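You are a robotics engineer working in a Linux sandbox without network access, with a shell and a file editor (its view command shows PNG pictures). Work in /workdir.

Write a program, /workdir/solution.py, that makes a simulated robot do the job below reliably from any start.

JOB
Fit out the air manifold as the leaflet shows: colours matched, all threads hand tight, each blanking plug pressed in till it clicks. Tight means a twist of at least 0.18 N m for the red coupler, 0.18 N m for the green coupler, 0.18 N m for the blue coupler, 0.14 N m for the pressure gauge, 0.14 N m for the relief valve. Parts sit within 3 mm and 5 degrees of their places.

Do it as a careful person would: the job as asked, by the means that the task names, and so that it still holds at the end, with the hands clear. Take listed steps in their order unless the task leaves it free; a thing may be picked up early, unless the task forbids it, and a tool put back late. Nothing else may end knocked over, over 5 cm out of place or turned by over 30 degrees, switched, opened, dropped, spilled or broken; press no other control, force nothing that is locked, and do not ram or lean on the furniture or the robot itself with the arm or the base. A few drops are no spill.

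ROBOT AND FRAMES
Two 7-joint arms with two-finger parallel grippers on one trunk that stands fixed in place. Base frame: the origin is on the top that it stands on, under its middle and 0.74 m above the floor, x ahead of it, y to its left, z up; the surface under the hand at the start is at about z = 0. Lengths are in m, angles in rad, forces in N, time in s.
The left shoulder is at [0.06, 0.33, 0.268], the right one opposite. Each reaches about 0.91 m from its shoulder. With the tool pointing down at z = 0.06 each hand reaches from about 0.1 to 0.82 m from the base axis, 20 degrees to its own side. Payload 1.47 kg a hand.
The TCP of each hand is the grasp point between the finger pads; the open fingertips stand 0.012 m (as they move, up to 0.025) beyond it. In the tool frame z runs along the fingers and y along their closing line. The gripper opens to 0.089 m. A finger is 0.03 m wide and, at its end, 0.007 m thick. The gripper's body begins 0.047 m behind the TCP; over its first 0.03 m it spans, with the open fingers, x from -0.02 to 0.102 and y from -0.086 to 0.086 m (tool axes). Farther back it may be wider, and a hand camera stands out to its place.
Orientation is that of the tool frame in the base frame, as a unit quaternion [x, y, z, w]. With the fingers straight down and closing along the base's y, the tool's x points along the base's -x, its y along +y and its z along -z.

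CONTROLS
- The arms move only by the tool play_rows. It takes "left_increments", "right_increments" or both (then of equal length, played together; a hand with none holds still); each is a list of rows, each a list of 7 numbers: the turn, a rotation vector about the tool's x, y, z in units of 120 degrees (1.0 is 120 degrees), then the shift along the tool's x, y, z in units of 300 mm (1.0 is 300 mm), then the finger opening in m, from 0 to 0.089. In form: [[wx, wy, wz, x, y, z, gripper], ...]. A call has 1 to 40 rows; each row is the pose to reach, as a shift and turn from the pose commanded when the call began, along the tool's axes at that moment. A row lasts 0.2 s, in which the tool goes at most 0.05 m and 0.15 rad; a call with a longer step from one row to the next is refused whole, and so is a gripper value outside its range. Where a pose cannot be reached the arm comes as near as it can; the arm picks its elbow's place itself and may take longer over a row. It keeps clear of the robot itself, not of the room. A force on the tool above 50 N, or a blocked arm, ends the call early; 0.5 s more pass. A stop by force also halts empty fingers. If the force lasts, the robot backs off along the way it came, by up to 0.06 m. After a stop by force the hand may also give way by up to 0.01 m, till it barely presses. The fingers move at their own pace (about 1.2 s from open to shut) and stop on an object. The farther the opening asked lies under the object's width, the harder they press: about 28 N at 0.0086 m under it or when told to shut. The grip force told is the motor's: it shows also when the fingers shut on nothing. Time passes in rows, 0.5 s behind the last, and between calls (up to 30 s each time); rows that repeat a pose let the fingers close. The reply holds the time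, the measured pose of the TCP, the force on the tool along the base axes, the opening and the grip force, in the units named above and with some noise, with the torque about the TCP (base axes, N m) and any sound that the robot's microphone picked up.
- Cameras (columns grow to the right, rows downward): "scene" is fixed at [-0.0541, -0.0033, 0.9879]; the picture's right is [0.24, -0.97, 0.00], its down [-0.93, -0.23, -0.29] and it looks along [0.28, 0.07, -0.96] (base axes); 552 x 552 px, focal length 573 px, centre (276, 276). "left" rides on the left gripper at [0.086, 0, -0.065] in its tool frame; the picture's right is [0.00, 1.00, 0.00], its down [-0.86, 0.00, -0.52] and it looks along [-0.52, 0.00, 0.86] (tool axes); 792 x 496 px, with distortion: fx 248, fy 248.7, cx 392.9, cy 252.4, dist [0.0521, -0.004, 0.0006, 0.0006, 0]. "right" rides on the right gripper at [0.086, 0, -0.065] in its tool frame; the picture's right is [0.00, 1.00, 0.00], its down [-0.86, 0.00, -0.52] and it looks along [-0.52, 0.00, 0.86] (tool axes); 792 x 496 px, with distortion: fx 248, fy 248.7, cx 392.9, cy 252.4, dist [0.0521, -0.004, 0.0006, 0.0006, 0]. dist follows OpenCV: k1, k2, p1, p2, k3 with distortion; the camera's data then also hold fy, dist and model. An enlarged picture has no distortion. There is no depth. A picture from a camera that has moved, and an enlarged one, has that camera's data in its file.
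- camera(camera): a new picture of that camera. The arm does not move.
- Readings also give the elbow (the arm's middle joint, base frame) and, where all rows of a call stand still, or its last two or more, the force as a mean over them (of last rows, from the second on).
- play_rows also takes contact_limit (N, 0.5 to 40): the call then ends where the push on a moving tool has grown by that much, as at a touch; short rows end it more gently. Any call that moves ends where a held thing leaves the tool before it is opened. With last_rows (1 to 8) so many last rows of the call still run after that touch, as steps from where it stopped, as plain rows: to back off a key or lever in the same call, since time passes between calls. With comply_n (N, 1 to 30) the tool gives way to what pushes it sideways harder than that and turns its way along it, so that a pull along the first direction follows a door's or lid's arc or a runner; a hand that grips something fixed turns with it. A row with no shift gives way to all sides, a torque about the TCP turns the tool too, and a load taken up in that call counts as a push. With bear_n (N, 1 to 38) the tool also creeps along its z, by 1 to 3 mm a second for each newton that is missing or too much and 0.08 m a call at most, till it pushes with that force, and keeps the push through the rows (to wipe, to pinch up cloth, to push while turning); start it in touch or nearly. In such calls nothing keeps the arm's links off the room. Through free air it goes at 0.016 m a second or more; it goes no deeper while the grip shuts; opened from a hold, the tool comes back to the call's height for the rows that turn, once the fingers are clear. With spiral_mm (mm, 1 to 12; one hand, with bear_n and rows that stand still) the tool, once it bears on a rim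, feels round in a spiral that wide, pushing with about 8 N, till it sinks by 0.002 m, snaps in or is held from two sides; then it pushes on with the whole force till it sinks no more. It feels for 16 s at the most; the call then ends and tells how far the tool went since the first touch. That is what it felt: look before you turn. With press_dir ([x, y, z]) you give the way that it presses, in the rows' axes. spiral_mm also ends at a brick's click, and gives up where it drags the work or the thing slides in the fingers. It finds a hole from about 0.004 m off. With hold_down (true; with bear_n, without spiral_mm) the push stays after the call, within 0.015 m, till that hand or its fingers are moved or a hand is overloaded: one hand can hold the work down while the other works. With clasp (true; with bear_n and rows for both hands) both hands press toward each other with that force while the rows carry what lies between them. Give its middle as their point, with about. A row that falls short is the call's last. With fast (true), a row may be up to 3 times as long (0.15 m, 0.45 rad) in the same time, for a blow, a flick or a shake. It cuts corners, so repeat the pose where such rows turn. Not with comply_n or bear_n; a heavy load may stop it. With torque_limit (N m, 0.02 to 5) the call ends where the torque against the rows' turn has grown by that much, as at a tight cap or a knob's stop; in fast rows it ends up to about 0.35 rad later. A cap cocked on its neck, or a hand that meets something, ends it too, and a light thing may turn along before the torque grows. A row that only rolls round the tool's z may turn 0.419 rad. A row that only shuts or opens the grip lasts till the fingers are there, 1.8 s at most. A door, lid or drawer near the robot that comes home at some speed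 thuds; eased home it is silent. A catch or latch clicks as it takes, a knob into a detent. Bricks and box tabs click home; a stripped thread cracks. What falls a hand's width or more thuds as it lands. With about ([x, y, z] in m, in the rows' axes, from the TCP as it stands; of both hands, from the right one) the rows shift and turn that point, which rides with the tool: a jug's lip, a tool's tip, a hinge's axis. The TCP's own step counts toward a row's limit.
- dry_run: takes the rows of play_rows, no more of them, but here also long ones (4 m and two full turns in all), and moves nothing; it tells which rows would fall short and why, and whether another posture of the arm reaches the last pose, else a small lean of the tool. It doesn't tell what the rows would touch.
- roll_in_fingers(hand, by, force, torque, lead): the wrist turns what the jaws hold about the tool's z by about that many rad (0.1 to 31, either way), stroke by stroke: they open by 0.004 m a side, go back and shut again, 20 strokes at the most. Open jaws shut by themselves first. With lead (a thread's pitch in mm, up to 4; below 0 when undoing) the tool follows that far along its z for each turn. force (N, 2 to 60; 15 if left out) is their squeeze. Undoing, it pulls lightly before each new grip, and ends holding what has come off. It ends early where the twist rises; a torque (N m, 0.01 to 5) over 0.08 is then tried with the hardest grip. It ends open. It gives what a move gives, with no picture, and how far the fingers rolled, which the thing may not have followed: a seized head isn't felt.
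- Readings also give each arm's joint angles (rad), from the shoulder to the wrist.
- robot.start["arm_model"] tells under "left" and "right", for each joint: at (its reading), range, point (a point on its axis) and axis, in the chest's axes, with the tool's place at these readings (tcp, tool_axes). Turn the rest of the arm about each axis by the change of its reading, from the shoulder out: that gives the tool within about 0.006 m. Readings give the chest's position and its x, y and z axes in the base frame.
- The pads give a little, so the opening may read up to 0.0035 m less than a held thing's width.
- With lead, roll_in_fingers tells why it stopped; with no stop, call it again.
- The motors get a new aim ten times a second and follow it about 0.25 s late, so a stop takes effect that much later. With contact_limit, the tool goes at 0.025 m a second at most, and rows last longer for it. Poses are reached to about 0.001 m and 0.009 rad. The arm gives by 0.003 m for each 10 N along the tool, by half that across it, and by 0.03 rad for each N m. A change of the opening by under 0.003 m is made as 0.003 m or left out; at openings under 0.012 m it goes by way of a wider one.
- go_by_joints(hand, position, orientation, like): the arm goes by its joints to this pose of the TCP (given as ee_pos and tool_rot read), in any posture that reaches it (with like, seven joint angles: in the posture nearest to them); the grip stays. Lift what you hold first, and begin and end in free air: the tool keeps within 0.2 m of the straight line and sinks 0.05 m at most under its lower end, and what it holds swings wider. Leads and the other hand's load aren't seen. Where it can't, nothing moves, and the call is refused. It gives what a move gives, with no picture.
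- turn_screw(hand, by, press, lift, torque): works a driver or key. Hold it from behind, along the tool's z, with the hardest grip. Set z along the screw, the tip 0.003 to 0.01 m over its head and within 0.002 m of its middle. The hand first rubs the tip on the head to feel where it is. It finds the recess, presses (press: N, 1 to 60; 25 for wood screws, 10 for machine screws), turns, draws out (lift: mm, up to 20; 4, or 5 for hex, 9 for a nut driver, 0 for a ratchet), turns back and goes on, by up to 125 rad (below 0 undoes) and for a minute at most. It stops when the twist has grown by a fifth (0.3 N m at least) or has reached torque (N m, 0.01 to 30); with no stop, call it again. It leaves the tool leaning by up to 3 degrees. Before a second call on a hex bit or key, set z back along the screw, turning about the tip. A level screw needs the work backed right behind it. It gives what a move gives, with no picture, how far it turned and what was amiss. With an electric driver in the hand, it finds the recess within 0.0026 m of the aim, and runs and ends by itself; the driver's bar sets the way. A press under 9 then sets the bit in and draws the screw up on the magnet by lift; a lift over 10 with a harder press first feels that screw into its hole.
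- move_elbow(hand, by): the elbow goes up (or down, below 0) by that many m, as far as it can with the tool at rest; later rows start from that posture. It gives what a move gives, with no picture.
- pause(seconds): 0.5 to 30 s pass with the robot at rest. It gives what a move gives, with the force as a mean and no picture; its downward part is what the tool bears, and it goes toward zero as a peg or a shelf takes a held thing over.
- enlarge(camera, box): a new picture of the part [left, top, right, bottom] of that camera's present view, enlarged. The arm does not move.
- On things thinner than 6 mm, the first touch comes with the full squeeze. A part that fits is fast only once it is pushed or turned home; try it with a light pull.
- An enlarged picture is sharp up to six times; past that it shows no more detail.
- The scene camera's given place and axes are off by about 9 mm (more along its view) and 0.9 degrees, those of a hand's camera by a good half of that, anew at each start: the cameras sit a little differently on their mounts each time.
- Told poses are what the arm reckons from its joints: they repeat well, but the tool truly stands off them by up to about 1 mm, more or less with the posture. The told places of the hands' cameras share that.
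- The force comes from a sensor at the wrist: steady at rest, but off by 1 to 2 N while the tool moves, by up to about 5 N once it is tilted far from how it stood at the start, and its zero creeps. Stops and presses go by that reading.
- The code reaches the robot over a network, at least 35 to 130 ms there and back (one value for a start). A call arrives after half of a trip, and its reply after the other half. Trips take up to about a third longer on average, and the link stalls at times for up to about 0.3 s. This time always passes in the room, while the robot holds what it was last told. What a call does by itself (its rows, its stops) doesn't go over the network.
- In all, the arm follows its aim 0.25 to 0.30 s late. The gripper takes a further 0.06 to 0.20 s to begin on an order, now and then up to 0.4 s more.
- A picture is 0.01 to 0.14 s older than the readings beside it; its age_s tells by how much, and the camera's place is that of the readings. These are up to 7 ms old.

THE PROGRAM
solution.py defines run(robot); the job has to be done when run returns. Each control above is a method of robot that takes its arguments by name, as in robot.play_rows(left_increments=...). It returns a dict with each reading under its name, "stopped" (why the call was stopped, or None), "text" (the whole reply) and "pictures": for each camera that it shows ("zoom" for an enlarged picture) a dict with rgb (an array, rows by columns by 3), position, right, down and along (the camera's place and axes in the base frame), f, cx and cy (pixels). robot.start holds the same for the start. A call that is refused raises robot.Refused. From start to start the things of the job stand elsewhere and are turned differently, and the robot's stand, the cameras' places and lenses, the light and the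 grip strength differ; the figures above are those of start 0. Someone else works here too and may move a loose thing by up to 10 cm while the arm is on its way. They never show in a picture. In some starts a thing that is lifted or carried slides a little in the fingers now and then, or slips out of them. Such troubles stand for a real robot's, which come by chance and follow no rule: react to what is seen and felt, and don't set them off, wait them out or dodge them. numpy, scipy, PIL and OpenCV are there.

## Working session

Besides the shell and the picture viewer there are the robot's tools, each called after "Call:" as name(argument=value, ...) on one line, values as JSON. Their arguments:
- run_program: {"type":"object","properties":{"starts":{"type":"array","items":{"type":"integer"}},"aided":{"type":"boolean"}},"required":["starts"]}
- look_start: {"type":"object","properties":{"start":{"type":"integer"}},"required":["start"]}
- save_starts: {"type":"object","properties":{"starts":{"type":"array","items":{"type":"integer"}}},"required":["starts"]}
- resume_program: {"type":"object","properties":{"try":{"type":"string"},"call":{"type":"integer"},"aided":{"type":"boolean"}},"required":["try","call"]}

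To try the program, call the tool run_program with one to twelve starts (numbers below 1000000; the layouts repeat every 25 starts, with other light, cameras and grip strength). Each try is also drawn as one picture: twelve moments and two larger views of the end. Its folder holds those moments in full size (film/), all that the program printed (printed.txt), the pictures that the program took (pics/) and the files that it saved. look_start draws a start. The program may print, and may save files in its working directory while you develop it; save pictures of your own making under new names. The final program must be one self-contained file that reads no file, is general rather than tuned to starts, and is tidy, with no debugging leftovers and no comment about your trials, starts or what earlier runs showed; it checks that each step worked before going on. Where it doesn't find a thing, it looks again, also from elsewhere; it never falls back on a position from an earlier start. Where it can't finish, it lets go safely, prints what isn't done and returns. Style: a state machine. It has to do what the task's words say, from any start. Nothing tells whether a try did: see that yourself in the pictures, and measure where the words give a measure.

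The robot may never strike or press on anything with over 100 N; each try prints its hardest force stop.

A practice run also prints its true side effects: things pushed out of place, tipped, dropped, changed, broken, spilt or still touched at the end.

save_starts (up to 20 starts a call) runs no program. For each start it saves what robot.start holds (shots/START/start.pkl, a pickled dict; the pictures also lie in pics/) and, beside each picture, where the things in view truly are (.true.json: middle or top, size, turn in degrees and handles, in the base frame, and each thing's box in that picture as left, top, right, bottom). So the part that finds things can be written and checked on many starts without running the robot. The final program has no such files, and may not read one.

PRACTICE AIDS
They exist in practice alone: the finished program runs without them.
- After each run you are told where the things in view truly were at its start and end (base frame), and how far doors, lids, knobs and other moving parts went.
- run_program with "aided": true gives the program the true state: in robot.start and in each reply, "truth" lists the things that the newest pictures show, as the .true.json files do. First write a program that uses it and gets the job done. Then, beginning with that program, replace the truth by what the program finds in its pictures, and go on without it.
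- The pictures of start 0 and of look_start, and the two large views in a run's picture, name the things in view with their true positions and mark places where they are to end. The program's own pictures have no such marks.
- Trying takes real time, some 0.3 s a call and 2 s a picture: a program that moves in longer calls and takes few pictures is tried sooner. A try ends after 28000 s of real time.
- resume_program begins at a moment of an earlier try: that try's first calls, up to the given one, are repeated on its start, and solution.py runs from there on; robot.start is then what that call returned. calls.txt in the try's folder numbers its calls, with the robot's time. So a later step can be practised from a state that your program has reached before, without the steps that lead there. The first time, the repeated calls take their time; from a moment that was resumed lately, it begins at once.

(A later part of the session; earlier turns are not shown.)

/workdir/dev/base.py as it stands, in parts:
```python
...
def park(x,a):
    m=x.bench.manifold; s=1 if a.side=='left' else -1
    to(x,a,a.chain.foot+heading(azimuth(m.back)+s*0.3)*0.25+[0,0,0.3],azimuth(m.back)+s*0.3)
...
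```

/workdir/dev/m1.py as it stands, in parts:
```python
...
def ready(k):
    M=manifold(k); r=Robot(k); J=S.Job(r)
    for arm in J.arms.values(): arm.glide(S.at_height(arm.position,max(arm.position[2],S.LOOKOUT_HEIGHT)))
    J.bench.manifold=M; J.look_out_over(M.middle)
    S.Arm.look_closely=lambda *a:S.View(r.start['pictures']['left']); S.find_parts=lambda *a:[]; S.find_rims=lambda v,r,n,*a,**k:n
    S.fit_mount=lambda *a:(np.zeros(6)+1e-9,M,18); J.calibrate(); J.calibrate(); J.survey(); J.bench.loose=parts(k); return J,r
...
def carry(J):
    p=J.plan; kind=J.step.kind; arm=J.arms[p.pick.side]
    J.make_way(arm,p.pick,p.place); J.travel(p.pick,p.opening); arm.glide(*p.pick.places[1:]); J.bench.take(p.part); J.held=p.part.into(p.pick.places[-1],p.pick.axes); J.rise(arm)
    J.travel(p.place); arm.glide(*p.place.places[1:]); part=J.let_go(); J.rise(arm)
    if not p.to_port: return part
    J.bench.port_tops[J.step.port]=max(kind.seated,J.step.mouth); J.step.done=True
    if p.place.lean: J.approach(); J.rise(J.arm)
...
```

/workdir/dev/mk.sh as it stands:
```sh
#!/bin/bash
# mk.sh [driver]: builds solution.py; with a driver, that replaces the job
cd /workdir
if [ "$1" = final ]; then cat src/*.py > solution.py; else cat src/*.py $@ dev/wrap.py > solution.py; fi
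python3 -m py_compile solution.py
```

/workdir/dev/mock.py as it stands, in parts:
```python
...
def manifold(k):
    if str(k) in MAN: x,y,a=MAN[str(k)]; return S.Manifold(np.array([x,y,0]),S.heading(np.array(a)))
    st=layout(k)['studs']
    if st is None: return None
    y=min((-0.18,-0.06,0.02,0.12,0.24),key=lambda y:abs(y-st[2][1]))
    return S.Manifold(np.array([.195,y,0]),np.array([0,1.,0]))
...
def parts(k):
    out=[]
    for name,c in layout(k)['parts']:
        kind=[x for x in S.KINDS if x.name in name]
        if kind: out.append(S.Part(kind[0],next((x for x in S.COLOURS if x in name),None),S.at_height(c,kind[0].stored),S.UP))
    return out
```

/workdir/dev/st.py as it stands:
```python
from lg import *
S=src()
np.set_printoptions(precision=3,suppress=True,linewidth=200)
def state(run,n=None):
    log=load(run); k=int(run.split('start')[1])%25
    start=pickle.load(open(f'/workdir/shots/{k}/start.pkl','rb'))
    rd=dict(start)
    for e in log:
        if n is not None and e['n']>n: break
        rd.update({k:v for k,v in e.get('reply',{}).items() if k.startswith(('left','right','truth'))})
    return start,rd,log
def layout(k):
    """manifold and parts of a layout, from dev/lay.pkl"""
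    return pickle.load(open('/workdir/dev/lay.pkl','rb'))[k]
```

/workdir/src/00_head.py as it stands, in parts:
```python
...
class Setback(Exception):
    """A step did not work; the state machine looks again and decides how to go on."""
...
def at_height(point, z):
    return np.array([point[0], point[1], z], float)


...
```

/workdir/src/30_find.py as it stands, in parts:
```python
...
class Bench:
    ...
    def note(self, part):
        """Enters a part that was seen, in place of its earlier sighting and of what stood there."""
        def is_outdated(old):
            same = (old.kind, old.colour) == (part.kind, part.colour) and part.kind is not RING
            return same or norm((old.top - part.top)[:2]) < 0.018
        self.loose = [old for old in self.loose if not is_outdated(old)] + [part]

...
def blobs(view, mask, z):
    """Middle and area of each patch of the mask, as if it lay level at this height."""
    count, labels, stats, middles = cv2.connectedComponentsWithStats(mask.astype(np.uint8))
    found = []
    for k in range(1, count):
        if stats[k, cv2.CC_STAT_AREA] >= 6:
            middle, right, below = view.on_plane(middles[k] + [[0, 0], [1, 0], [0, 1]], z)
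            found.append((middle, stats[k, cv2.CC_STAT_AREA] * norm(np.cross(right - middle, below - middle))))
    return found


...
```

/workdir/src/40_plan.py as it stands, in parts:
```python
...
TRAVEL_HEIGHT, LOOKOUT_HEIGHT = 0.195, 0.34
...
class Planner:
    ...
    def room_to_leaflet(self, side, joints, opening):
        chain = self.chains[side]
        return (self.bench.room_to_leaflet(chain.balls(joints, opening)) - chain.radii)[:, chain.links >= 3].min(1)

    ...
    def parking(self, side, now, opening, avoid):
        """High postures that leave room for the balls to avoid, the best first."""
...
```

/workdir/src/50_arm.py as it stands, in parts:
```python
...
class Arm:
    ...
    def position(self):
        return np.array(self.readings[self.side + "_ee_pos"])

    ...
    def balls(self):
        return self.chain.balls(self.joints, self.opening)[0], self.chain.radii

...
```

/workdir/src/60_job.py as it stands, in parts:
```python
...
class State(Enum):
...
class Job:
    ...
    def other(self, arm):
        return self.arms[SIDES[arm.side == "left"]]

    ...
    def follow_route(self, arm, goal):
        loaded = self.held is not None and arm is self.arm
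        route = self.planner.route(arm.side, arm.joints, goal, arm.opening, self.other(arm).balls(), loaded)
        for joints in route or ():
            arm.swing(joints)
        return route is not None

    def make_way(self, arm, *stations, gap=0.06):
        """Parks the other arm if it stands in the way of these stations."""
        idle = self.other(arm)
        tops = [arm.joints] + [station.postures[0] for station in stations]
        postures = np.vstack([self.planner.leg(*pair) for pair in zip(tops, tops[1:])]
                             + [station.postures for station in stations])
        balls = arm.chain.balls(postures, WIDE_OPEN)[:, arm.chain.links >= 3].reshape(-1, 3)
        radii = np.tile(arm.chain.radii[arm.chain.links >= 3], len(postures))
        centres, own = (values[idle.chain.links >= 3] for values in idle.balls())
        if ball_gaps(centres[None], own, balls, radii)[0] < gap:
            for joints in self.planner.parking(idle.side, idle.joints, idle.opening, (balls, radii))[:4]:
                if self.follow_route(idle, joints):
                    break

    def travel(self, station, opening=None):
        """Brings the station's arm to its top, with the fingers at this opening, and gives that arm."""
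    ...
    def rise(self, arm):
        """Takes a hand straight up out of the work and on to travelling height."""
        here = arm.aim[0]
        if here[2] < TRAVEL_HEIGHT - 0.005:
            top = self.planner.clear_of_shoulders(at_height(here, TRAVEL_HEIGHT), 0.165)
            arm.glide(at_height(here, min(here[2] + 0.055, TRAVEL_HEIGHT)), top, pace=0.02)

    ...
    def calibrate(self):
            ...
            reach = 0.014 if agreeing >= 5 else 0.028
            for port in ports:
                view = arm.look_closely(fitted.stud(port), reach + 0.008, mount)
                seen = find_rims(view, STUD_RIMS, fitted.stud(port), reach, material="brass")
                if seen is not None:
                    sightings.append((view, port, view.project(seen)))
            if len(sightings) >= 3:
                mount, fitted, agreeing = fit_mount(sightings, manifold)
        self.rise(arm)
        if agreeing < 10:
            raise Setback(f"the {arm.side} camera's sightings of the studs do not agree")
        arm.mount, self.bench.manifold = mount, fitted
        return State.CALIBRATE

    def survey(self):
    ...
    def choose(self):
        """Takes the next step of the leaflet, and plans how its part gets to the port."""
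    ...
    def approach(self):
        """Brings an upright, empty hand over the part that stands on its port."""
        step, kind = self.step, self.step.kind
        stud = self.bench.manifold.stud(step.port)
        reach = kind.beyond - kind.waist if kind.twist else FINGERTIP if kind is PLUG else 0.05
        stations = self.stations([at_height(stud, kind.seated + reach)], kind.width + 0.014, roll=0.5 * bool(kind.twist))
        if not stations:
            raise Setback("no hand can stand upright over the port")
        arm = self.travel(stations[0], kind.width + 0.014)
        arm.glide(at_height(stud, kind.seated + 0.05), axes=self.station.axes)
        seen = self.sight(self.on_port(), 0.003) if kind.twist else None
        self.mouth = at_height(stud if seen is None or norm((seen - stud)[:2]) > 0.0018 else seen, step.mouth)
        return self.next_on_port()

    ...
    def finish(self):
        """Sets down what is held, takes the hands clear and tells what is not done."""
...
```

View /workdir/runs/034_start7/film.png

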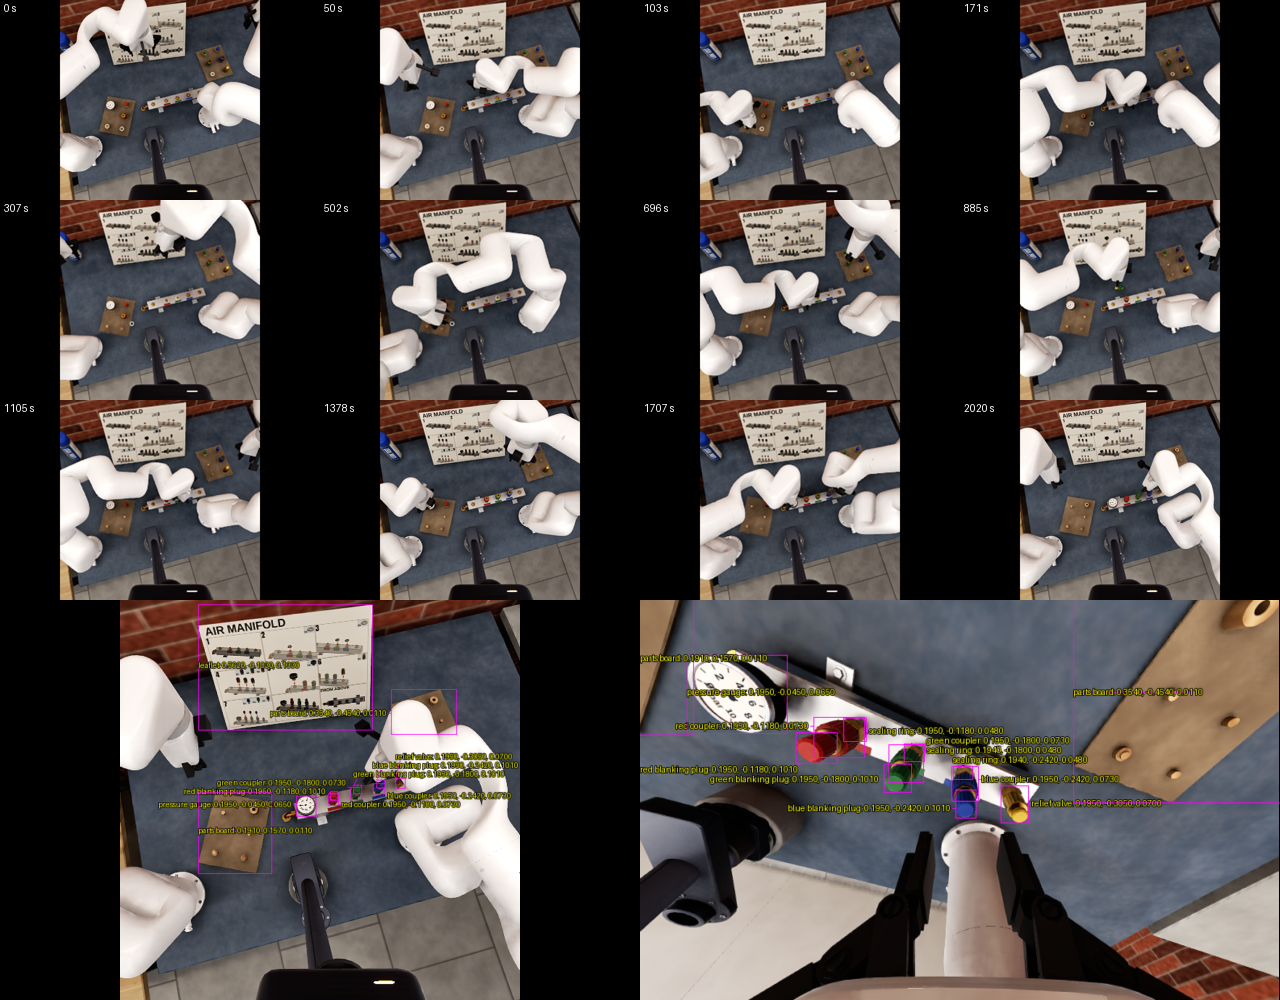

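```bash
cd /workdir && cp -r src src_old3 && python3 - <<'E'
def sub(f,a,b):
    s=open(f).read(); assert s.count(a)==1,(a,s.count(a)); open(f,'w').write(s.replace(a,b))
sub('src/30_find.py','count, labels, stats, middles =','count, _, stats, middles =')
sub('src/60_job.py','''        stations = self.stations([at_height(stud, kind.seated + reach)], kind.width + 0.014, roll=0.5 * bool(kind.twist))
        if not stations:
            raise Setback("no hand can stand upright over the port")
        arm = self.travel(stations[0], kind.width + 0.014)
''','''        opening = kind.width + 0.014
        stations = self.stations([at_height(stud, kind.seated + reach)], opening, roll=0.5 * bool(kind.twist))
        if not stations:
            raise Setback("no hand can stand upright over the port")
        arm = self.travel(stations[0], opening)
''')
sub('src/60_job.py','''            for joints in self.planner.parking(idle.side, idle.joints, idle.opening, (balls, radii))[:4]:
                if self.follow_route(idle, joints):
                    break
''','''            self.park(idle, (balls, radii))
''')
sub('src/60_job.py','''    def make_way(self, arm''','''    def park(self, arm, avoid):
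        """Takes an arm to a high posture that leaves room for these balls."""
        for joints in self.planner.parking(arm.side, arm.joints, arm.opening, avoid)[:4]:
            if self.follow_route(arm, joints):
                break

    def make_way(self, arm''')
sub('src/60_job.py','''                self.rise(arm)
        except Setback as setback:
            print(f"the hands are not clear''','''                self.rise(arm)
            for arm in self.arms.values():
                if arm.position[2] < TRAVEL_HEIGHT + 0.05:
                    self.park(arm, self.other(arm).balls())
        except Setback as setback:
            print(f"the hands are not clear''')
E
cat dev/mall.sh; cat dev/m5.py | head -60
```

```text
export OMP_NUM_THREADS=1; cp /tmp/m_new.txt /tmp/m_old.txt
(python3 m1.py $(seq 0 12) > /tmp/m_a.txt & python3 m1.py $(seq 13 24) > /tmp/m_b.txt; wait); cat /tmp/m_a.txt /tmp/m_b.txt > /tmp/m_new.txt
diff <(cut -d'|' -f1 /tmp/m_old.txt) <(cut -d'|' -f1 /tmp/m_new.txt) | grep '^[<>]'
"""parts left on the table: is there a way to the port, and a route for it?"""
from m1 import *
for k in map(int,sys.argv[1:]):
  J,r=ready(k); M=J.bench.manifold; out=[]
  for idx in range(11):
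    step=J.steps[idx]; J.step=step; J.bench.port_tops=dict(S.STUD_TOPS); J.planner.spurned=[]
    for s in J.steps[:idx]: J.bench.port_tops[s.port]=max(s.kind.seated,s.mouth)
    row=[]
    for tilt in (0,np.pi/2)[:1+(step.kind not in (S.RING,S.GAUGE))]:
        part=S.replace(step.part_at(np.zeros(3)).laid(M.spot(.07,.09),tilt,S.azimuth(M.along)),measured=True); J.bench.loose=[part]; J.bench.pegs=[]
        p=J.plan=S.Chooser(J.planner,J.arms,step).best(part)
        if p is None: row.append('NONE'); continue
        t=f"{p.cost:.0f}"+'R'*(not p.to_port)+'X'*(p.pick.flipped!=p.place.flipped)
        if p.pick.flipped!=p.place.flipped:
            try: carry(J)
            except S.Setback as e: t+='!'+str(e); J.held=None
            step.done=False
        row.append(t)
    out.append('/'.join(row))
  print(k,*out,flush=True)
```

```bash
cd /workdir/dev && cat m1.py | head -90
```

```text
from mock import *
def ready(k):
    M=manifold(k); r=Robot(k); J=S.Job(r)
    for arm in J.arms.values(): arm.glide(S.at_height(arm.position,max(arm.position[2],S.LOOKOUT_HEIGHT)))
    J.bench.manifold=M; J.look_out_over(M.middle)
    S.Arm.look_closely=lambda *a:S.View(r.start['pictures']['left']); S.find_parts=lambda *a:[]; S.find_rims=lambda v,r,n,*a,**k:n
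    S.fit_mount=lambda *a:(np.zeros(6)+1e-9,M,18); J.calibrate(); J.calibrate(); J.survey(); J.bench.loose=parts(k); return J,r
def tag(s): return f"{s.side[0]}{'F'*s.flipped}{'' if not s.lean else round(s.lean,2)}"
def carry(J):
    p=J.plan; kind=J.step.kind; arm=J.arms[p.pick.side]
    J.make_way(arm,p.pick,p.place); J.travel(p.pick,p.opening); arm.glide(*p.pick.places[1:]); J.bench.take(p.part); J.held=p.part.into(p.pick.places[-1],p.pick.axes); J.rise(arm)
    J.travel(p.place); arm.glide(*p.place.places[1:]); part=J.let_go(); J.rise(arm)
    if not p.to_port: return part
    J.bench.port_tops[J.step.port]=max(kind.seated,J.step.mouth); J.step.done=True
    if p.place.lean: J.approach(); J.rise(J.arm)
def trial(k):
    if manifold(k) is None: return
    t0=time.time(); out=[]; r=None
    try:
        J,r=ready(k)
        while J.choose() is S.State.GRASP:
            p=J.plan; out.append(f"{tag(p.pick)}:{p.cost:.0f}"+('' if p.to_port else 'R')); part=carry(J)
            if part: J.bench.note(S.replace(part,measured=True))
            elif p.place.lean: out[-1]+=f'>{tag(J.station)}:{J.station.cost:.0f}'
    except S.Setback as e: out.append('SETBACK '+str(e))
    print(k,' '.join(out),r and f'| apart {r.minapart:.3f} calls {r.n} {time.time()-t0:.0f}s',flush=True)
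if __name__=='__main__':
    for k in map(int,sys.argv[1:]): trial(k)
```

```bash
cd /workdir/dev && sed -n 1,12p mock.py | cut -c1-200; cat > m6.py <<'E'
from m1 import *
for k in map(int,sys.argv[1:]):
    if manifold(k) is None: continue
    J,r=ready(k)
    while J.choose() is S.State.GRASP:
        part=carry(J)
        if part: J.bench.note(S.replace(part,measured=True))
    n=r.n; before=[a.position.round(2) for a in J.arms.values()]
    J.finish()
    print(k,*before,'->',*[a.position.round(2) for a in J.arms.values()],r.n-n,f'apart {r.minapart:.3f}',
          [round(float(J.planner.room_to_leaflet(a.side,a.joints,a.opening)[0]),3) for a in J.arms.values()],flush=True)
E
export OMP_NUM_THREADS=1; (python3 m6.py $(seq 0 12) > /tmp/a.txt 2>&1 & python3 m6.py $(seq 13 24) > /tmp/b.txt 2>&1; wait); cat /tmp/a.txt /tmp/b.txt
```

```text
"""kinematic stand-in for the robot: tests choices and routes without the simulator"""
from st import *
import time,json
from scipy.spatial.transform import Rotation as R
MAN=json.load(open('/workdir/dev/man.json')) if os.path.exists('/workdir/dev/man.json') else {}
def manifold(k):
    if str(k) in MAN: x,y,a=MAN[str(k)]; return S.Manifold(np.array([x,y,0]),S.heading(np.array(a)))
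    st=layout(k)['studs']
    if st is None: return None
    y=min((-0.18,-0.06,0.02,0.12,0.24),key=lambda y:abs(y-st[2][1]))
    return S.Manifold(np.array([.195,y,0]),np.array([0,1.,0]))
class Robot:
0 [0.35 0.24 0.32] [ 0.2  -0.04  0.19] -> [0.35 0.24 0.32] [ 0.23 -0.08  0.32] 1 apart 0.057 [0.151, 0.257]
1 [0.27 0.26 0.4 ] [ 0.31 -0.25  0.2 ] -> [0.27 0.26 0.4 ] [ 0.35 -0.24  0.32] 1 apart 0.026 [0.091, 0.242]
not done: sealing ring on the blue port
not done: coupler on the red port
not done: coupler on the green port
not done: coupler on the blue port
not done: pressure gauge on the gauge port
not done: relief valve on the valve port
not done: blanking plug on the red port
not done: blanking plug on the green port
not done: blanking plug on the blue port
2 [0.2  0.24 0.19] [ 0.18 -0.15  0.4 ] -> [0.24 0.2  0.32] [ 0.18 -0.15  0.4 ] 1 apart 0.040 [0.228, 0.309]
3 [0.35 0.24 0.32] [ 0.19 -0.04  0.19] -> [0.35 0.24 0.32] [ 0.23 -0.08  0.32] 1 apart 0.057 [0.151, 0.246]
4 [0.35 0.24 0.32] [ 0.2  -0.04  0.2 ] -> [0.35 0.24 0.32] [ 0.23 -0.08  0.32] 1 apart 0.066 [0.155, 0.257]
5 [0.28 0.33 0.4 ] [0.19 0.06 0.19] -> [0.28 0.33 0.4 ] [ 0.14 -0.04  0.32] 1 apart 0.052 [0.258, 0.317]
6 [0.3  0.15 0.4 ] [ 0.2  -0.12  0.2 ] -> [0.3  0.15 0.4 ] [ 0.18 -0.15  0.32] 1 apart 0.055 [0.221, 0.281]
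7 [0.3  0.15 0.32] [ 0.2  -0.24  0.19] -> [0.3  0.15 0.32] [ 0.18 -0.15  0.32] 1 apart 0.036 [0.187, 0.281]
8 [0.35 0.24 0.32] [ 0.19 -0.04  0.2 ] -> [0.35 0.24 0.32] [ 0.23 -0.08  0.32] 1 apart 0.056 [0.151, 0.245]
9 [0.28 0.33 0.32] [0.2  0.06 0.2 ] -> [0.28 0.33 0.32] [ 0.14 -0.04  0.32] 1 apart 0.054 [0.206, 0.295]
10 [0.35 0.24 0.32] [ 0.2  -0.04  0.19] -> [0.35 0.24 0.32] [ 0.23 -0.08  0.32] 1 apart 0.074 [0.157, 0.257]
11 [0.35 0.24 0.32] [ 0.2  -0.04  0.19] -> [0.35 0.24 0.32] [ 0.23 -0.08  0.32] 1 apart 0.051 [0.151, 0.258]
12 [ 0.19 -0.04  0.19] [ 0.23 -0.47  0.32] -> [0.14 0.04 0.32] [ 0.23 -0.47  0.32] 1 apart 0.046 [0.319, 0.248]
13 [0.35 0.24 0.32] [ 0.2  -0.04  0.19] -> [0.35 0.24 0.32] [ 0.23 -0.08  0.32] 1 apart 0.060 [0.151, 0.257]
14 [0.3  0.15 0.32] [ 0.2  -0.24  0.19] -> [0.3  0.15 0.32] [ 0.18 -0.15  0.32] 1 apart 0.028 [0.167, 0.281]
15 [0.35 0.24 0.32] [ 0.19 -0.04  0.19] -> [0.35 0.24 0.32] [ 0.23 -0.08  0.32] 1 apart 0.062 [0.151, 0.245]
16 [0.35 0.24 0.32] [ 0.2  -0.04  0.2 ] -> [0.35 0.24 0.32] [ 0.23 -0.08  0.32] 1 apart 0.050 [0.151, 0.257]
17 [0.35 0.24 0.32] [ 0.2  -0.04  0.19] -> [0.35 0.24 0.32] [ 0.23 -0.08  0.32] 1 apart 0.073 [0.151, 0.258]
18 [0.35 0.24 0.32] [ 0.2  -0.04  0.19] -> [0.35 0.24 0.32] [ 0.23 -0.08  0.32] 1 apart 0.066 [0.152, 0.257]
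19 [0.2  0.18 0.2 ] [ 0.27 -0.26  0.4 ] -> [0.12 0.12 0.32] [ 0.27 -0.26  0.4 ] 1 apart 0.040 [0.329, 0.257]
20 [0.28 0.33 0.4 ] [0.19 0.06 0.19] -> [0.28 0.33 0.4 ] [ 0.14 -0.04  0.32] 1 apart 0.062 [0.256, 0.317]
21 [0.36 0.34 0.32] [0.19 0.16 0.2 ] -> [0.36 0.34 0.32] [ 0.14 -0.04  0.32] 1 apart 0.048 [0.145, 0.301]
22 [0.35 0.24 0.32] [ 0.2  -0.04  0.2 ] -> [0.35 0.24 0.32] [ 0.23 -0.08  0.32] 1 apart 0.072 [0.151, 0.257]
23 [0.35 0.24 0.32] [ 0.2  -0.04  0.2 ] -> [0.35 0.24 0.32] [ 0.23 -0.08  0.32] 1 apart 0.045 [0.157, 0.257]
not done: sealing ring on the blue port
not done: coupler on the red port
not done: coupler on the green port
not done: coupler on the blue port
not done: pressure gauge on the gauge port
not done: relief valve on the valve port
not done: blanking plug on the red port
not done: blanking plug on the green port
not done: blanking plug on the blue port
24 [ 0.2  -0.18  0.2 ] [ 0.29 -0.52  0.4 ] -> [0.14 0.04 0.4 ] [ 0.29 -0.52  0.4 ] 1 apart 0.029 [0.343, 0.244]
```

```bash
cd /workdir/dev && OMP_NUM_THREADS=1 python3 - <<'E'
from m1 import *
for k in (0,2,24): print(k,len(parts(k)),[ (p.kind.name[:4],p.colour) for p in parts(k)])
E
cd /workdir && dev/mk.sh final && awk 'length > 120 {print FNR": "length}' solution.py; wc -l solution.py; tail -28 solution.py; md5sum solution.py
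```

```text
0 11 [('seal', None), ('seal', None), ('seal', None), ('coup', 'red'), ('blan', 'red'), ('coup', 'green'), ('blan', 'green'), ('coup', 'blue'), ('blan', 'blue'), ('pres', None), ('reli', None)]
2 10 [('seal', None), ('seal', None), ('coup', 'red'), ('blan', 'red'), ('coup', 'green'), ('blan', 'green'), ('coup', 'blue'), ('blan', 'blue'), ('pres', None), ('reli', None)]
24 10 [('seal', None), ('seal', None), ('coup', 'red'), ('blan', 'red'), ('coup', 'green'), ('blan', 'green'), ('coup', 'blue'), ('blan', 'blue'), ('pres', None), ('reli', None)]
1865 solution.py
            return self.doubt(self.plan.part)
        if failed in (State.SEAT, State.APPROACH, State.TIGHTEN, State.LOOSEN, State.PRESS, State.CHECK):
            return self.doubt_port()
        return failed

    def finish(self):
        """Sets down what is held, takes the hands clear and tells what is not done."""
        try:
            if self.held:
                self.arm.feel_along(at_height(self.arm.aim[0], 0.01), 4)
                self.let_go()
            for arm in self.arms.values():
                if arm.position[2] < TRAVEL_HEIGHT - 0.005:
                    arm.grip(max(arm.opening, min(arm.width + 0.012, WIDE_OPEN)))
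                self.rise(arm)
            for arm in self.arms.values():
                if arm.position[2] < TRAVEL_HEIGHT + 0.05:
                    self.park(arm, self.other(arm).balls())
        except Setback as setback:
            print(f"the hands are not clear: {setback}")
        for step in self.steps:
            if not step.done:
                print(f"not done: {step}")
        return State.END


def run(robot):
    Job(robot).run()
ac4eba08926a8c6cee96ccd5fd36e20c  solution.py
```

Call:
run_program(starts=[100,101,102,103,104,105,106,107,108,109,110,111])

```text
start 100: the program ran to its end; ended at 1132 s after 443 calls; force stops 0; side effects: none; picture: runs/035_start100/film.png
truly, at the start (base frame, m): sealing ring middle [0.263, 0.385, 0.015], turned -114.0 degrees; sealing ring middle [0.231, 0.312, 0.015], turned -114.0 degrees; sealing ring middle [0.212, -0.199, 0.015], turned -55.0 degrees; red coupler middle [0.291, 0.285, 0.028], turned -114.0 degrees; red blanking plug middle [0.352, 0.259, 0.027], turned -114.0 degrees; green coupler middle [0.266, -0.162, 0.028], turned -55.0 degrees; green blanking plug middle [0.321, -0.124, 0.027], turned -55.0 degrees; blue coupler middle [0.312, -0.227, 0.028], turned -55.0 degrees; blue blanking plug middle [0.366, -0.19, 0.027], turned -55.0 degrees; pressure gauge middle [0.366, 0.342, 0.024], turned -114.0 degrees; relief valve middle [0.258, -0.265, 0.029], turned -55.0 degrees; leaflet middle [0.562, 0.105, 0.133], turned -86.0 degrees; parts board middle [0.289, -0.195, 0.011], turned -55.0 degrees; parts board middle [0.307, 0.322, 0.011], turned -114.0 degrees; can of leak finder middle [0.605, 0.52, 0.103], turned -90.0 degrees
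truly, at the end (base frame, m): sealing ring middle [0.195, 0.082, 0.048], turned 139.0 degrees; sealing ring middle [0.195, 0.021, 0.048], turned 171.0 degrees; sealing ring middle [0.195, -0.042, 0.048], turned -67.0 degrees; red coupler middle [0.195, 0.082, 0.073], turned -146.0 degrees; red blanking plug middle [0.195, 0.082, 0.101], turned -165.0 degrees; green coupler middle [0.195, 0.02, 0.073], turned -17.0 degrees; green blanking plug middle [0.195, 0.02, 0.101], turned -32.0 degrees; blue coupler middle [0.195, -0.042, 0.073], turned -30.0 degrees; blue blanking plug middle [0.195, -0.042, 0.101], turned -19.0 degrees; pressure gauge middle [0.195, 0.155, 0.065], turned -169.0 degrees; relief valve middle [0.195, -0.105, 0.07], turned -76.0 degrees; parts board middle [0.307, 0.322, 0.011], turned -114.0 degrees; parts board middle [0.29, -0.194, 0.011], turned -55.0 degrees; leaflet middle [0.562, 0.105, 0.133], turned -86.0 degrees; can of leak finder middle [0.605, 0.52, 0.103], turned -90.0 degrees

start 101: the program ran to its end; ended at 1172 s after 452 calls; force stops 0; side effects: none; picture: runs/035_start101/film.png
truly, at the start (base frame, m): sealing ring middle [0.118, 0.026, 0.015], turned -40.0 degrees; sealing ring middle [0.18, -0.025, 0.015], turned -40.0 degrees; sealing ring middle [0.424, -0.502, 0.015], turned -23.0 degrees; red coupler middle [0.222, 0.026, 0.028], turned -40.0 degrees; red blanking plug middle [0.264, 0.077, 0.027], turned -40.0 degrees; green coupler middle [0.449, -0.441, 0.028], turned -23.0 degrees; green blanking plug middle [0.474, -0.38, 0.027], turned -23.0 degrees; blue coupler middle [0.523, -0.472, 0.028], turned -23.0 degrees; blue blanking plug middle [0.548, -0.411, 0.027], turned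 -23.0 degrees; pressure gauge middle [0.187, 0.113, 0.024], turned -40.0 degrees; relief valve middle [0.497, -0.533, 0.029], turned -23.0 degrees; parts board middle [0.486, -0.456, 0.011], turned -23.0 degrees; leaflet middle [0.555, -0.043, 0.133], turned -50.0 degrees; parts board middle [0.191, 0.051, 0.011], turned -40.0 degrees
truly, at the end (base frame, m): sealing ring middle [0.221, -0.158, 0.048], turned 56.0 degrees; sealing ring middle [0.266, -0.202, 0.048], turned -51.0 degrees; sealing ring middle [0.31, -0.245, 0.048], turned 26.0 degrees; red coupler middle [0.221, -0.158, 0.073], turned -104.0 degrees; red blanking plug middle [0.221, -0.158, 0.101], turned -87.0 degrees; green coupler middle [0.265, -0.202, 0.073], turned 32.0 degrees; green blanking plug middle [0.265, -0.202, 0.101], turned 19.0 degrees; blue coupler middle [0.309, -0.245, 0.073], turned 19.0 degrees; blue blanking plug middle [0.309, -0.245, 0.101], turned 13.0 degrees; pressure gauge middle [0.17, -0.106, 0.065], turned -73.0 degrees; relief valve middle [0.353, -0.29, 0.07], turned 6.0 degrees; can of leak finder middle [0.202, 0.442, 0.103], turned -45.0 degrees; leaflet middle [0.555, -0.043, 0.133], turned -50.0 degrees; parts board middle [0.486, -0.456, 0.011], turned -23.0 degrees

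start 102: the program ran to its end; ended at 1236 s after 487 calls; force stops 0; side effects: none; picture: runs/035_start102/film.png
truly, at the start (base frame, m): sealing ring middle [0.118, 0.568, 0.015], turned -87.0 degrees; sealing ring middle [0.123, 0.488, 0.015], turned -87.0 degrees; sealing ring middle [0.165, -0.081, 0.015], turned -89.0 degrees; red coupler middle [0.188, 0.492, 0.028], turned -87.0 degrees; red blanking plug middle [0.254, 0.496, 0.027], turned -87.0 degrees; green coupler middle [0.231, -0.08, 0.028], turned -89.0 degrees; green blanking plug middle [0.297, -0.078, 0.027], turned -89.0 degrees; blue coupler middle [0.233, -0.16, 0.028], turned -89.0 degrees; blue blanking plug middle [0.299, -0.158, 0.027], turned -89.0 degrees; pressure gauge middle [0.228, 0.577, 0.024], turned -87.0 degrees; relief valve middle [0.167, -0.161, 0.029], turned -89.0 degrees; leaflet middle [0.47, 0.261, 0.133], turned -81.0 degrees; parts board middle [0.232, -0.12, 0.011], turned -89.0 degrees; parts board middle [0.186, 0.532, 0.011], turned -87.0 degrees
truly, at the end (base frame, m): sealing ring middle [0.195, 0.282, 0.048], turned 169.0 degrees; sealing ring middle [0.195, 0.22, 0.048], turned 166.0 degrees; sealing ring middle [0.195, 0.158, 0.048], turned -114.0 degrees; red coupler middle [0.195, 0.282, 0.073], turned -180.0 degrees; red blanking plug middle [0.195, 0.282, 0.101], turned -110.0 degrees; green coupler middle [0.195, 0.22, 0.073], turned -58.0 degrees; green blanking plug middle [0.195, 0.22, 0.101], turned -88.0 degrees; blue coupler middle [0.195, 0.158, 0.073], turned -61.0 degrees; blue blanking plug middle [0.195, 0.158, 0.101], turned -54.0 degrees; pressure gauge middle [0.195, 0.355, 0.065], turned 168.0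 degrees; relief valve middle [0.195, 0.095, 0.07], turned -109.0 degrees; leaflet middle [0.47, 0.261, 0.133], turned -81.0 degrees; parts board middle [0.232, -0.12, 0.011], turned -89.0 degrees; parts board middle [0.186, 0.532, 0.011], turned -87.0 degrees

start 103: the program ran to its end; ended at 1138 s after 455 calls; force stops 0; side effects: none; picture: runs/035_start103/film.png
truly, at the start (base frame, m): sealing ring middle [0.26, 0.322, 0.015], turned -60.0 degrees; sealing ring middle [0.3, 0.253, 0.015], turned -60.0 degrees; sealing ring middle [0.179, -0.162, 0.015], turned -83.0 degrees; red coupler middle [0.357, 0.286, 0.028], turned -60.0 degrees; red blanking plug middle [0.414, 0.319, 0.027], turned -60.0 degrees; green coupler middle [0.245, -0.154, 0.028], turned -83.0 degrees; green blanking plug middle [0.31, -0.146, 0.026], turned -83.0 degrees; blue coupler middle [0.254, -0.233, 0.028], turned -83.0 degrees; blue blanking plug middle [0.319, -0.226, 0.026], turned -83.0 degrees; pressure gauge middle [0.355, 0.379, 0.024], turned -60.0 degrees; relief valve middle [0.188, -0.241, 0.029], turned -83.0 degrees; leaflet middle [0.585, 0.041, 0.133], turned -91.0 degrees; parts board middle [0.249, -0.194, 0.011], turned -83.0 degrees; parts board middle [0.337, 0.321, 0.011], turned -60.0 degrees
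truly, at the end (base frame, m): sealing ring middle [0.195, 0.082, 0.048], turned -107.0 degrees; sealing ring middle [0.195, 0.02, 0.048], turned -130.0 degrees; sealing ring middle [0.195, -0.042, 0.048], turned -105.0 degrees; red coupler middle [0.195, 0.082, 0.073], turned -140.0 degrees; red blanking plug middle [0.195, 0.082, 0.101], turned -144.0 degrees; green coupler middle [0.195, 0.02, 0.073], turned -48.0 degrees; green blanking plug middle [0.195, 0.02, 0.101], turned -35.0 degrees; blue coupler middle [0.195, -0.042, 0.073], turned -54.0 degrees; blue blanking plug middle [0.195, -0.042, 0.101], turned -60.0 degrees; pressure gauge middle [0.195, 0.155, 0.065], turned -127.0 degrees; relief valve middle [0.195, -0.105, 0.07], turned -57.0 degrees; parts board middle [0.337, 0.321, 0.011], turned -60.0 degrees; parts board middle [0.249, -0.194, 0.011], turned -84.0 degrees; leaflet middle [0.585, 0.041, 0.133], turned -91.0 degrees; can of leak finder middle [0.605, 0.52, 0.103], turned -90.0 degrees
sealing ring on the blue port: the fingers did not close on the part

start 104: the program ran to its end; ended at 1104 s after 428 calls; force stops 0; side effects: none; picture: runs/035_start104/film.png
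truly, at the start (base frame, m): sealing ring middle [0.294, 0.309, 0.015], turned -91.0 degrees; sealing ring middle [0.292, 0.229, 0.015], turned -91.0 degrees; sealing ring middle [0.253, -0.16, 0.015], turned -113.0 degrees; red coupler middle [0.358, 0.228, 0.028], turned -91.0 degrees; red blanking plug middle [0.424, 0.227, 0.027], turned -91.0 degrees; green coupler middle [0.314, -0.186, 0.028], turned -113.0 degrees; green blanking plug middle [0.375, -0.212, 0.027], turned -113.0 degrees; blue coupler middle [0.283, -0.26, 0.028], turned -113.0 degrees; blue blanking plug middle [0.343, -0.285, 0.027], turned -113.0 degrees; pressure gauge middle [0.405, 0.309, 0.024], turned -91.0 degrees; relief valve middle [0.222, -0.234, 0.029], turned -113.0 degrees; leaflet middle [0.576, 0.02, 0.133], turned -90.0 degrees; parts board middle [0.298, -0.223, 0.011], turned -113.0 degrees; parts board middle [0.359, 0.268, 0.011], turned -91.0 degrees
truly, at the end (base frame, m): sealing ring middle [0.195, 0.081, 0.048], turned -105.0 degrees; sealing ring middle [0.195, 0.02, 0.048], turned -117.0 degrees; sealing ring middle [0.195, -0.042, 0.048], turned -89.0 degrees; red coupler middle [0.195, 0.082, 0.073], turned -97.0 degrees; red blanking plug middle [0.195, 0.082, 0.101], turned -116.0 degrees; green coupler middle [0.195, 0.02, 0.073], turned -120.0 degrees; green blanking plug middle [0.195, 0.02, 0.101], turned -89.0 degrees; blue coupler middle [0.195, -0.042, 0.073], turned -85.0 degrees; blue blanking plug middle [0.195, -0.042, 0.101], turned -69.0 degrees; pressure gauge middle [0.195, 0.155, 0.065], turned -65.0 degrees; relief valve middle [0.195, -0.105, 0.07], turned -88.0 degrees; parts board middle [0.359, 0.268, 0.011], turned -91.0 degrees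; parts board middle [0.298, -0.223, 0.011], turned -113.0 degrees; leaflet middle [0.576, 0.02, 0.133], turned -90.0 degrees; can of leak finder middle [0.605, 0.52, 0.103], turned -90.0 degrees

start 105: the program ran to its end; ended at 1108 s after 457 calls; force stops 0; side effects: none; picture: runs/035_start105/film.png
truly, at the start (base frame, m): sealing ring middle [0.261, 0.453, 0.015], turned -66.0 degrees; sealing ring middle [0.294, 0.38, 0.015], turned -66.0 degrees; sealing ring middle [0.128, -0.049, 0.015], turned -106.0 degrees; red coupler middle [0.354, 0.408, 0.028], turned -66.0 degrees; red blanking plug middle [0.414, 0.435, 0.027], turned -66.0 degrees; green coupler middle [0.192, -0.066, 0.028], turned -106.0 degrees; green blanking plug middle [0.255, -0.084, 0.026], turned -106.0 degrees; blue coupler middle [0.17, -0.143, 0.028], turned -106.0 degrees; blue blanking plug middle [0.234, -0.161, 0.026], turned -106.0 degrees; pressure gauge middle [0.362, 0.501, 0.024], turned -66.0 degrees; relief valve middle [0.107, -0.126, 0.029], turned -106.0 degrees; leaflet middle [0.506, 0.037, 0.133], turned -105.0 degrees; parts board middle [0.338, 0.444, 0.011], turned -66.0 degrees; parts board middle [0.181, -0.105, 0.011], turned -106.0 degrees; can of leak finder middle [0.605, 0.62, 0.103], turned -90.0 degrees
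truly, at the end (base frame, m): sealing ring middle [0.195, 0.12, 0.048], turned -90.0 degrees; sealing ring middle [0.195, 0.059, 0.048], turned -82.0 degrees; red coupler middle [0.195, 0.182, 0.073], turned -145.0 degrees; red blanking plug middle [0.195, 0.182, 0.101], turned -162.0 degrees; green coupler middle [0.195, 0.12, 0.073], turned -90.0 degrees; green blanking plug middle [0.195, 0.12, 0.101], turned -105.0 degrees; blue coupler middle [0.195, 0.058, 0.073], turned -106.0 degrees; blue blanking plug middle [0.195, 0.058, 0.101], turned -81.0 degrees; pressure gauge middle [0.195, 0.255, 0.065], turned 86.0 degrees; relief valve middle [0.195, -0.005, 0.07], turned -112.0 degrees; parts board middle [0.181, -0.105, 0.011], turned -106.0 degrees; parts board middle [0.338, 0.444, 0.011], turned -65.0 degrees; leaflet middle [0.506, 0.037, 0.133], turned -105.0 degrees

start 106: the program ran to its end; ended at 1208 s after 493 calls; force stops 0; side effects: none; picture: runs/035_start106/film.png
truly, at the start (base frame, m): sealing ring middle [0.173, 0.308, 0.015], turned -100.0 degrees; sealing ring middle [0.16, 0.229, 0.015], turned -100.0 degrees; sealing ring middle [0.27, -0.287, 0.015], turned -100.0 degrees; red coupler middle [0.225, 0.218, 0.028], turned -100.0 degrees; red blanking plug middle [0.29, 0.206, 0.027], turned -100.0 degrees; green coupler middle [0.335, -0.299, 0.028], turned -100.0 degrees; green blanking plug middle [0.4, -0.311, 0.027], turned -100.0 degrees; blue coupler middle [0.321, -0.378, 0.028], turned -100.0 degrees; blue blanking plug middle [0.386, -0.39, 0.027], turned -100.0 degrees; pressure gauge middle [0.283, 0.291, 0.024], turned -100.0 degrees; relief valve middle [0.256, -0.366, 0.029], turned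 -100.0 degrees; leaflet middle [0.57, -0.128, 0.133], turned -89.0 degrees; parts board middle [0.328, -0.339, 0.011], turned -100.0 degrees
truly, at the end (base frame, m): sealing ring middle [0.195, -0.018, 0.048], turned 8.0 degrees; sealing ring middle [0.195, -0.08, 0.048], turned -148.0 degrees; sealing ring middle [0.195, -0.142, 0.048], turned -124.0 degrees; red coupler middle [0.195, -0.018, 0.073], turned -110.0 degrees; red blanking plug middle [0.195, -0.018, 0.101], turned -160.0 degrees; green coupler middle [0.195, -0.08, 0.073], turned -8.0 degrees; green blanking plug middle [0.195, -0.08, 0.101], turned -51.0 degrees; blue coupler middle [0.195, -0.142, 0.073], turned -46.0 degrees; blue blanking plug middle [0.195, -0.142, 0.101], turned -65.0 degrees; pressure gauge middle [0.195, 0.055, 0.065], turned -107.0 degrees; relief valve middle [0.195, -0.205, 0.07], turned -62.0 degrees; parts board middle [0.231, 0.257, 0.011], turned -100.0 degrees; parts board middle [0.328, -0.338, 0.011], turned -100.0 degrees; leaflet middle [0.57, -0.128, 0.133], turned -89.0 degrees

start 107: the program ran to its end; ended at 1326 s after 489 calls; force stops 0; side effects: none; picture: runs/035_start107/film.png
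truly, at the start (base frame, m): sealing ring middle [0.148, 0.221, 0.015], turned -115.0 degrees; sealing ring middle [0.115, 0.148, 0.015], turned -115.0 degrees; sealing ring middle [0.286, -0.418, 0.015], turned -87.0 degrees; red coupler middle [0.175, 0.121, 0.028], turned -115.0 degrees; red blanking plug middle [0.235, 0.093, 0.027], turned -115.0 degrees; green coupler middle [0.352, -0.415, 0.028], turned -87.0 degrees; green blanking plug middle [0.418, -0.411, 0.027], turned -87.0 degrees; blue coupler middle [0.356, -0.495, 0.028], turned -87.0 degrees; blue blanking plug middle [0.422, -0.491, 0.027], turned -87.0 degrees; pressure gauge middle [0.25, 0.176, 0.024], turned -115.0 degrees; relief valve middle [0.29, -0.498, 0.029], turned -87.0 degrees; leaflet middle [0.562, -0.103, 0.133], turned -97.0 degrees; parts board middle [0.354, -0.455, 0.011], turned -87.0 degrees; can of leak finder middle [0.605, 0.32, 0.103], turned -90.0 degrees
truly, at the end (base frame, m): sealing ring middle [0.195, -0.118, 0.048], turned 22.0 degrees; sealing ring middle [0.194, -0.18, 0.048], turned -32.0 degrees; sealing ring middle [0.195, -0.242, 0.048], turned 88.0 degrees; red coupler middle [0.195, -0.118, 0.073], turned -98.0 degrees; red blanking plug middle [0.195, -0.118, 0.101], turned -127.0 degrees; green coupler middle [0.195, -0.18, 0.073], turned 12.0 degrees; green blanking plug middle [0.195, -0.18, 0.101], turned 10.0 degrees; blue coupler middle [0.195, -0.242, 0.073], turned 29.0 degrees; blue blanking plug middle [0.195, -0.242, 0.101], turned 9.0 degrees; pressure gauge middle [0.195, -0.045, 0.065], turned -176.0 degrees; relief valve middle [0.195, -0.305, 0.07], turned -119.0 degrees; parts board middle [0.191, 0.157, 0.011], turned -115.0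 degrees; can of leak finder middle [0.605, 0.32, 0.103], turned -90.0 degrees; leaflet middle [0.562, -0.103, 0.133], turned -97.0 degrees

start 108: the program ran to its end; ended at 1134 s after 450 calls; force stops 0; side effects: none; picture: runs/035_start108/film.png
truly, at the start (base frame, m): sealing ring middle [0.251, 0.364, 0.015], turned -114.0 degrees; sealing ring middle [0.219, 0.291, 0.015], turned -114.0 degrees; sealing ring middle [0.181, -0.234, 0.015], turned -84.0 degrees; red coupler middle [0.279, 0.264, 0.028], turned -114.0 degrees; red blanking plug middle [0.34, 0.237, 0.027], turned -114.0 degrees; green coupler middle [0.247, -0.227, 0.028], turned -84.0 degrees; green blanking plug middle [0.313, -0.221, 0.027], turned -84.0 degrees; blue coupler middle [0.255, -0.307, 0.028], turned -84.0 degrees; blue blanking plug middle [0.321, -0.3, 0.027], turned -84.0 degrees; pressure gauge middle [0.354, 0.321, 0.024], turned -114.0 degrees; relief valve middle [0.189, -0.313, 0.029], turned -84.0 degrees; leaflet middle [0.581, 0.032, 0.133], turned -90.0 degrees; parts board middle [0.251, -0.267, 0.011], turned -84.0 degrees; parts board middle [0.295, 0.3, 0.011], turned -114.0 degrees
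truly, at the end (base frame, m): sealing ring middle [0.196, 0.082, 0.048], turned 150.0 degrees; sealing ring middle [0.195, 0.02, 0.048], turned 161.0 degrees; sealing ring middle [0.195, -0.043, 0.048], turned -37.0 degrees; red coupler middle [0.195, 0.082, 0.073], turned -130.0 degrees; red blanking plug middle [0.195, 0.082, 0.101], turned -162.0 degrees; green coupler middle [0.195, 0.02, 0.073], turned -104.0 degrees; green blanking plug middle [0.195, 0.02, 0.101], turned -24.0 degrees; blue coupler middle [0.195, -0.042, 0.073], turned -22.0 degrees; blue blanking plug middle [0.195, -0.042, 0.101], turned -25.0 degrees; pressure gauge middle [0.195, 0.155, 0.065], turned -170.0 degrees; relief valve middle [0.195, -0.105, 0.07], turned -33.0 degrees; parts board middle [0.295, 0.3, 0.011], turned -114.0 degrees; parts board middle [0.251, -0.267, 0.011], turned -84.0 degrees; leaflet middle [0.581, 0.032, 0.133], turned -90.0 degrees; can of leak finder middle [0.605, 0.52, 0.103], turned -90.0 degrees

start 109: the program ran to its end; ended at 1268 s after 518 calls; force stops 0; side effects: none; picture: runs/035_start109/film.png
truly, at the start (base frame, m): sealing ring middle [0.213, 0.465, 0.015], turned -114.0 degrees; sealing ring middle [0.181, 0.391, 0.015], turned -114.0 degrees; sealing ring middle [0.129, -0.075, 0.015], turned -104.0 degrees; red coupler middle [0.241, 0.365, 0.028], turned -114.0 degrees; red blanking plug middle [0.302, 0.339, 0.027], turned -114.0 degrees; green coupler middle [0.193, -0.091, 0.028], turned -104.0 degrees; green blanking plug middle [0.257, -0.107, 0.027], turned -104.0 degrees; blue coupler middle [0.174, -0.168, 0.028], turned -104.0 degrees; blue blanking plug middle [0.238, -0.185, 0.027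], turned -104.0 degrees; pressure gauge middle [0.315, 0.422, 0.024], turned -114.0 degrees; relief valve middle [0.11, -0.152, 0.029], turned -104.0 degrees; leaflet middle [0.56, 0.107, 0.133], turned -93.0 degrees; parts board middle [0.184, -0.13, 0.011], turned -104.0 degrees
truly, at the end (base frame, m): sealing ring middle [0.195, 0.181, 0.048], turned 127.0 degrees; sealing ring middle [0.195, 0.12, 0.048], turned 163.0 degrees; sealing ring middle [0.195, 0.058, 0.048], turned -81.0 degrees; red coupler middle [0.195, 0.182, 0.073], turned -170.0 degrees; red blanking plug middle [0.195, 0.182, 0.101], turned -67.0 degrees; green coupler middle [0.195, 0.12, 0.073], turned -95.0 degrees; green blanking plug middle [0.195, 0.12, 0.101], turned -82.0 degrees; blue coupler middle [0.195, 0.058, 0.073], turned -87.0 degrees; blue blanking plug middle [0.195, 0.058, 0.101], turned -102.0 degrees; pressure gauge middle [0.195, 0.255, 0.065], turned 153.0 degrees; relief valve middle [0.195, -0.005, 0.07], turned -99.0 degrees; parts board middle [0.257, 0.401, 0.011], turned -114.0 degrees; parts board middle [0.183, -0.13, 0.011], turned -104.0 degrees; leaflet middle [0.56, 0.107, 0.133], turned -93.0 degrees
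relief valve on the valve port: the right hand was stopped: stopped in row 5 (right hand): the held thing left the tool; the commanded pose is now the measured one

start 110: the program ran to its end; ended at 1136 s after 444 calls; force stops 0; side effects: none; picture: runs/035_start110/film.png
truly, at the start (base frame, m): sealing ring middle [0.29, 0.342, 0.015], turned -106.0 degrees; sealing ring middle [0.268, 0.265, 0.015], turned -106.0 degrees; sealing ring middle [0.222, -0.218, 0.015], turned -93.0 degrees; red coupler middle [0.331, 0.246, 0.028], turned -106.0 degrees; red blanking plug middle [0.395, 0.228, 0.027], turned -106.0 degrees; green coupler middle [0.288, -0.222, 0.028], turned -93.0 degrees; green blanking plug middle [0.354, -0.225, 0.027], turned -93.0 degrees; blue coupler middle [0.284, -0.302, 0.028], turned -93.0 degrees; blue blanking plug middle [0.35, -0.305, 0.027], turned -93.0 degrees; pressure gauge middle [0.397, 0.312, 0.024], turned -106.0 degrees; relief valve middle [0.218, -0.298, 0.029], turned -93.0 degrees; parts board middle [0.286, -0.262, 0.011], turned -93.0 degrees; leaflet middle [0.58, 0.019, 0.133], turned -90.0 degrees; parts board middle [0.342, 0.285, 0.011], turned -106.0 degrees
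truly, at the end (base frame, m): sealing ring middle [0.195, 0.082, 0.048], turned -142.0 degrees; sealing ring middle [0.195, 0.02, 0.048], turned -86.0 degrees; sealing ring middle [0.195, -0.042, 0.048], turned -58.0 degrees; red coupler middle [0.195, 0.082, 0.073], turned -139.0 degrees; red blanking plug middle [0.195, 0.082, 0.101], turned -166.0 degrees; green coupler middle [0.195, 0.02, 0.073], turned -50.0 degrees; green blanking plug middle [0.195, 0.02, 0.101], turned -69.0 degrees; blue coupler middle [0.195, -0.042, 0.073], turned -51.0 degrees; blue blanking plug middle [0.195, -0.042, 0.101], turned -57.0 degrees; pressure gauge middle [0.195, 0.155, 0.065], turned -162.0 degrees; relief valve middle [0.195, -0.105, 0.07], turned -41.0 degrees; parts board middle [0.342, 0.285, 0.011], turned -106.0 degrees; parts board middle [0.286, -0.261, 0.011], turned -93.0 degrees; leaflet middle [0.58, 0.019, 0.133], turned -90.0 degrees; can of leak finder middle [0.605, 0.52, 0.103], turned -90.0 degrees

start 111: the program ran to its end; ended at 1068 s after 441 calls; force stops 0; side effects: none; picture: runs/035_start111/film.png
truly, at the start (base frame, m): sealing ring middle [0.19, 0.379, 0.015], turned -60.0 degrees; sealing ring middle [0.23, 0.309, 0.015], turned -60.0 degrees; sealing ring middle [0.197, -0.215, 0.015], turned -87.0 degrees; red coupler middle [0.287, 0.342, 0.028], turned -60.0 degrees; red blanking plug middle [0.344, 0.375, 0.027], turned -60.0 degrees; green coupler middle [0.263, -0.212, 0.028], turned -87.0 degrees; green blanking plug middle [0.329, -0.208, 0.027], turned -87.0 degrees; blue coupler middle [0.267, -0.291, 0.028], turned -87.0 degrees; blue blanking plug middle [0.333, -0.288, 0.027], turned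 -87.0 degrees; pressure gauge middle [0.286, 0.436, 0.024], turned -60.0 degrees; relief valve middle [0.201, -0.295, 0.029], turned -87.0 degrees; leaflet middle [0.517, 0.077, 0.133], turned -89.0 degrees; parts board middle [0.265, -0.251, 0.011], turned -87.0 degrees; parts board middle [0.267, 0.377, 0.011], turned -60.0 degrees
truly, at the end (base frame, m): sealing ring middle [0.195, 0.082, 0.048], turned -156.0 degrees; sealing ring middle [0.195, 0.02, 0.048], turned -156.0 degrees; sealing ring middle [0.195, -0.042, 0.048], turned -41.0 degrees; red coupler middle [0.195, 0.082, 0.073], turned -102.0 degrees; red blanking plug middle [0.195, 0.082, 0.101], turned -156.0 degrees; green coupler middle [0.195, 0.02, 0.073], turned -70.0 degrees; green blanking plug middle [0.195, 0.02, 0.101], turned -65.0 degrees; blue coupler middle [0.195, -0.042, 0.073], turned -108.0 degrees; blue blanking plug middle [0.195, -0.042, 0.101], turned -50.0 degrees; pressure gauge middle [0.195, 0.155, 0.065], turned -102.0 degrees; relief valve middle [0.195, -0.105, 0.07], turned -48.0 degrees; leaflet middle [0.517, 0.077, 0.133], turned -89.0 degrees; parts board middle [0.267, 0.377, 0.011], turned -60.0 degrees; parts board middle [0.265, -0.251, 0.011], turned -87.0 degrees; can of leak finder middle [0.605, 0.52, 0.103], turned -90.0 degrees
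```

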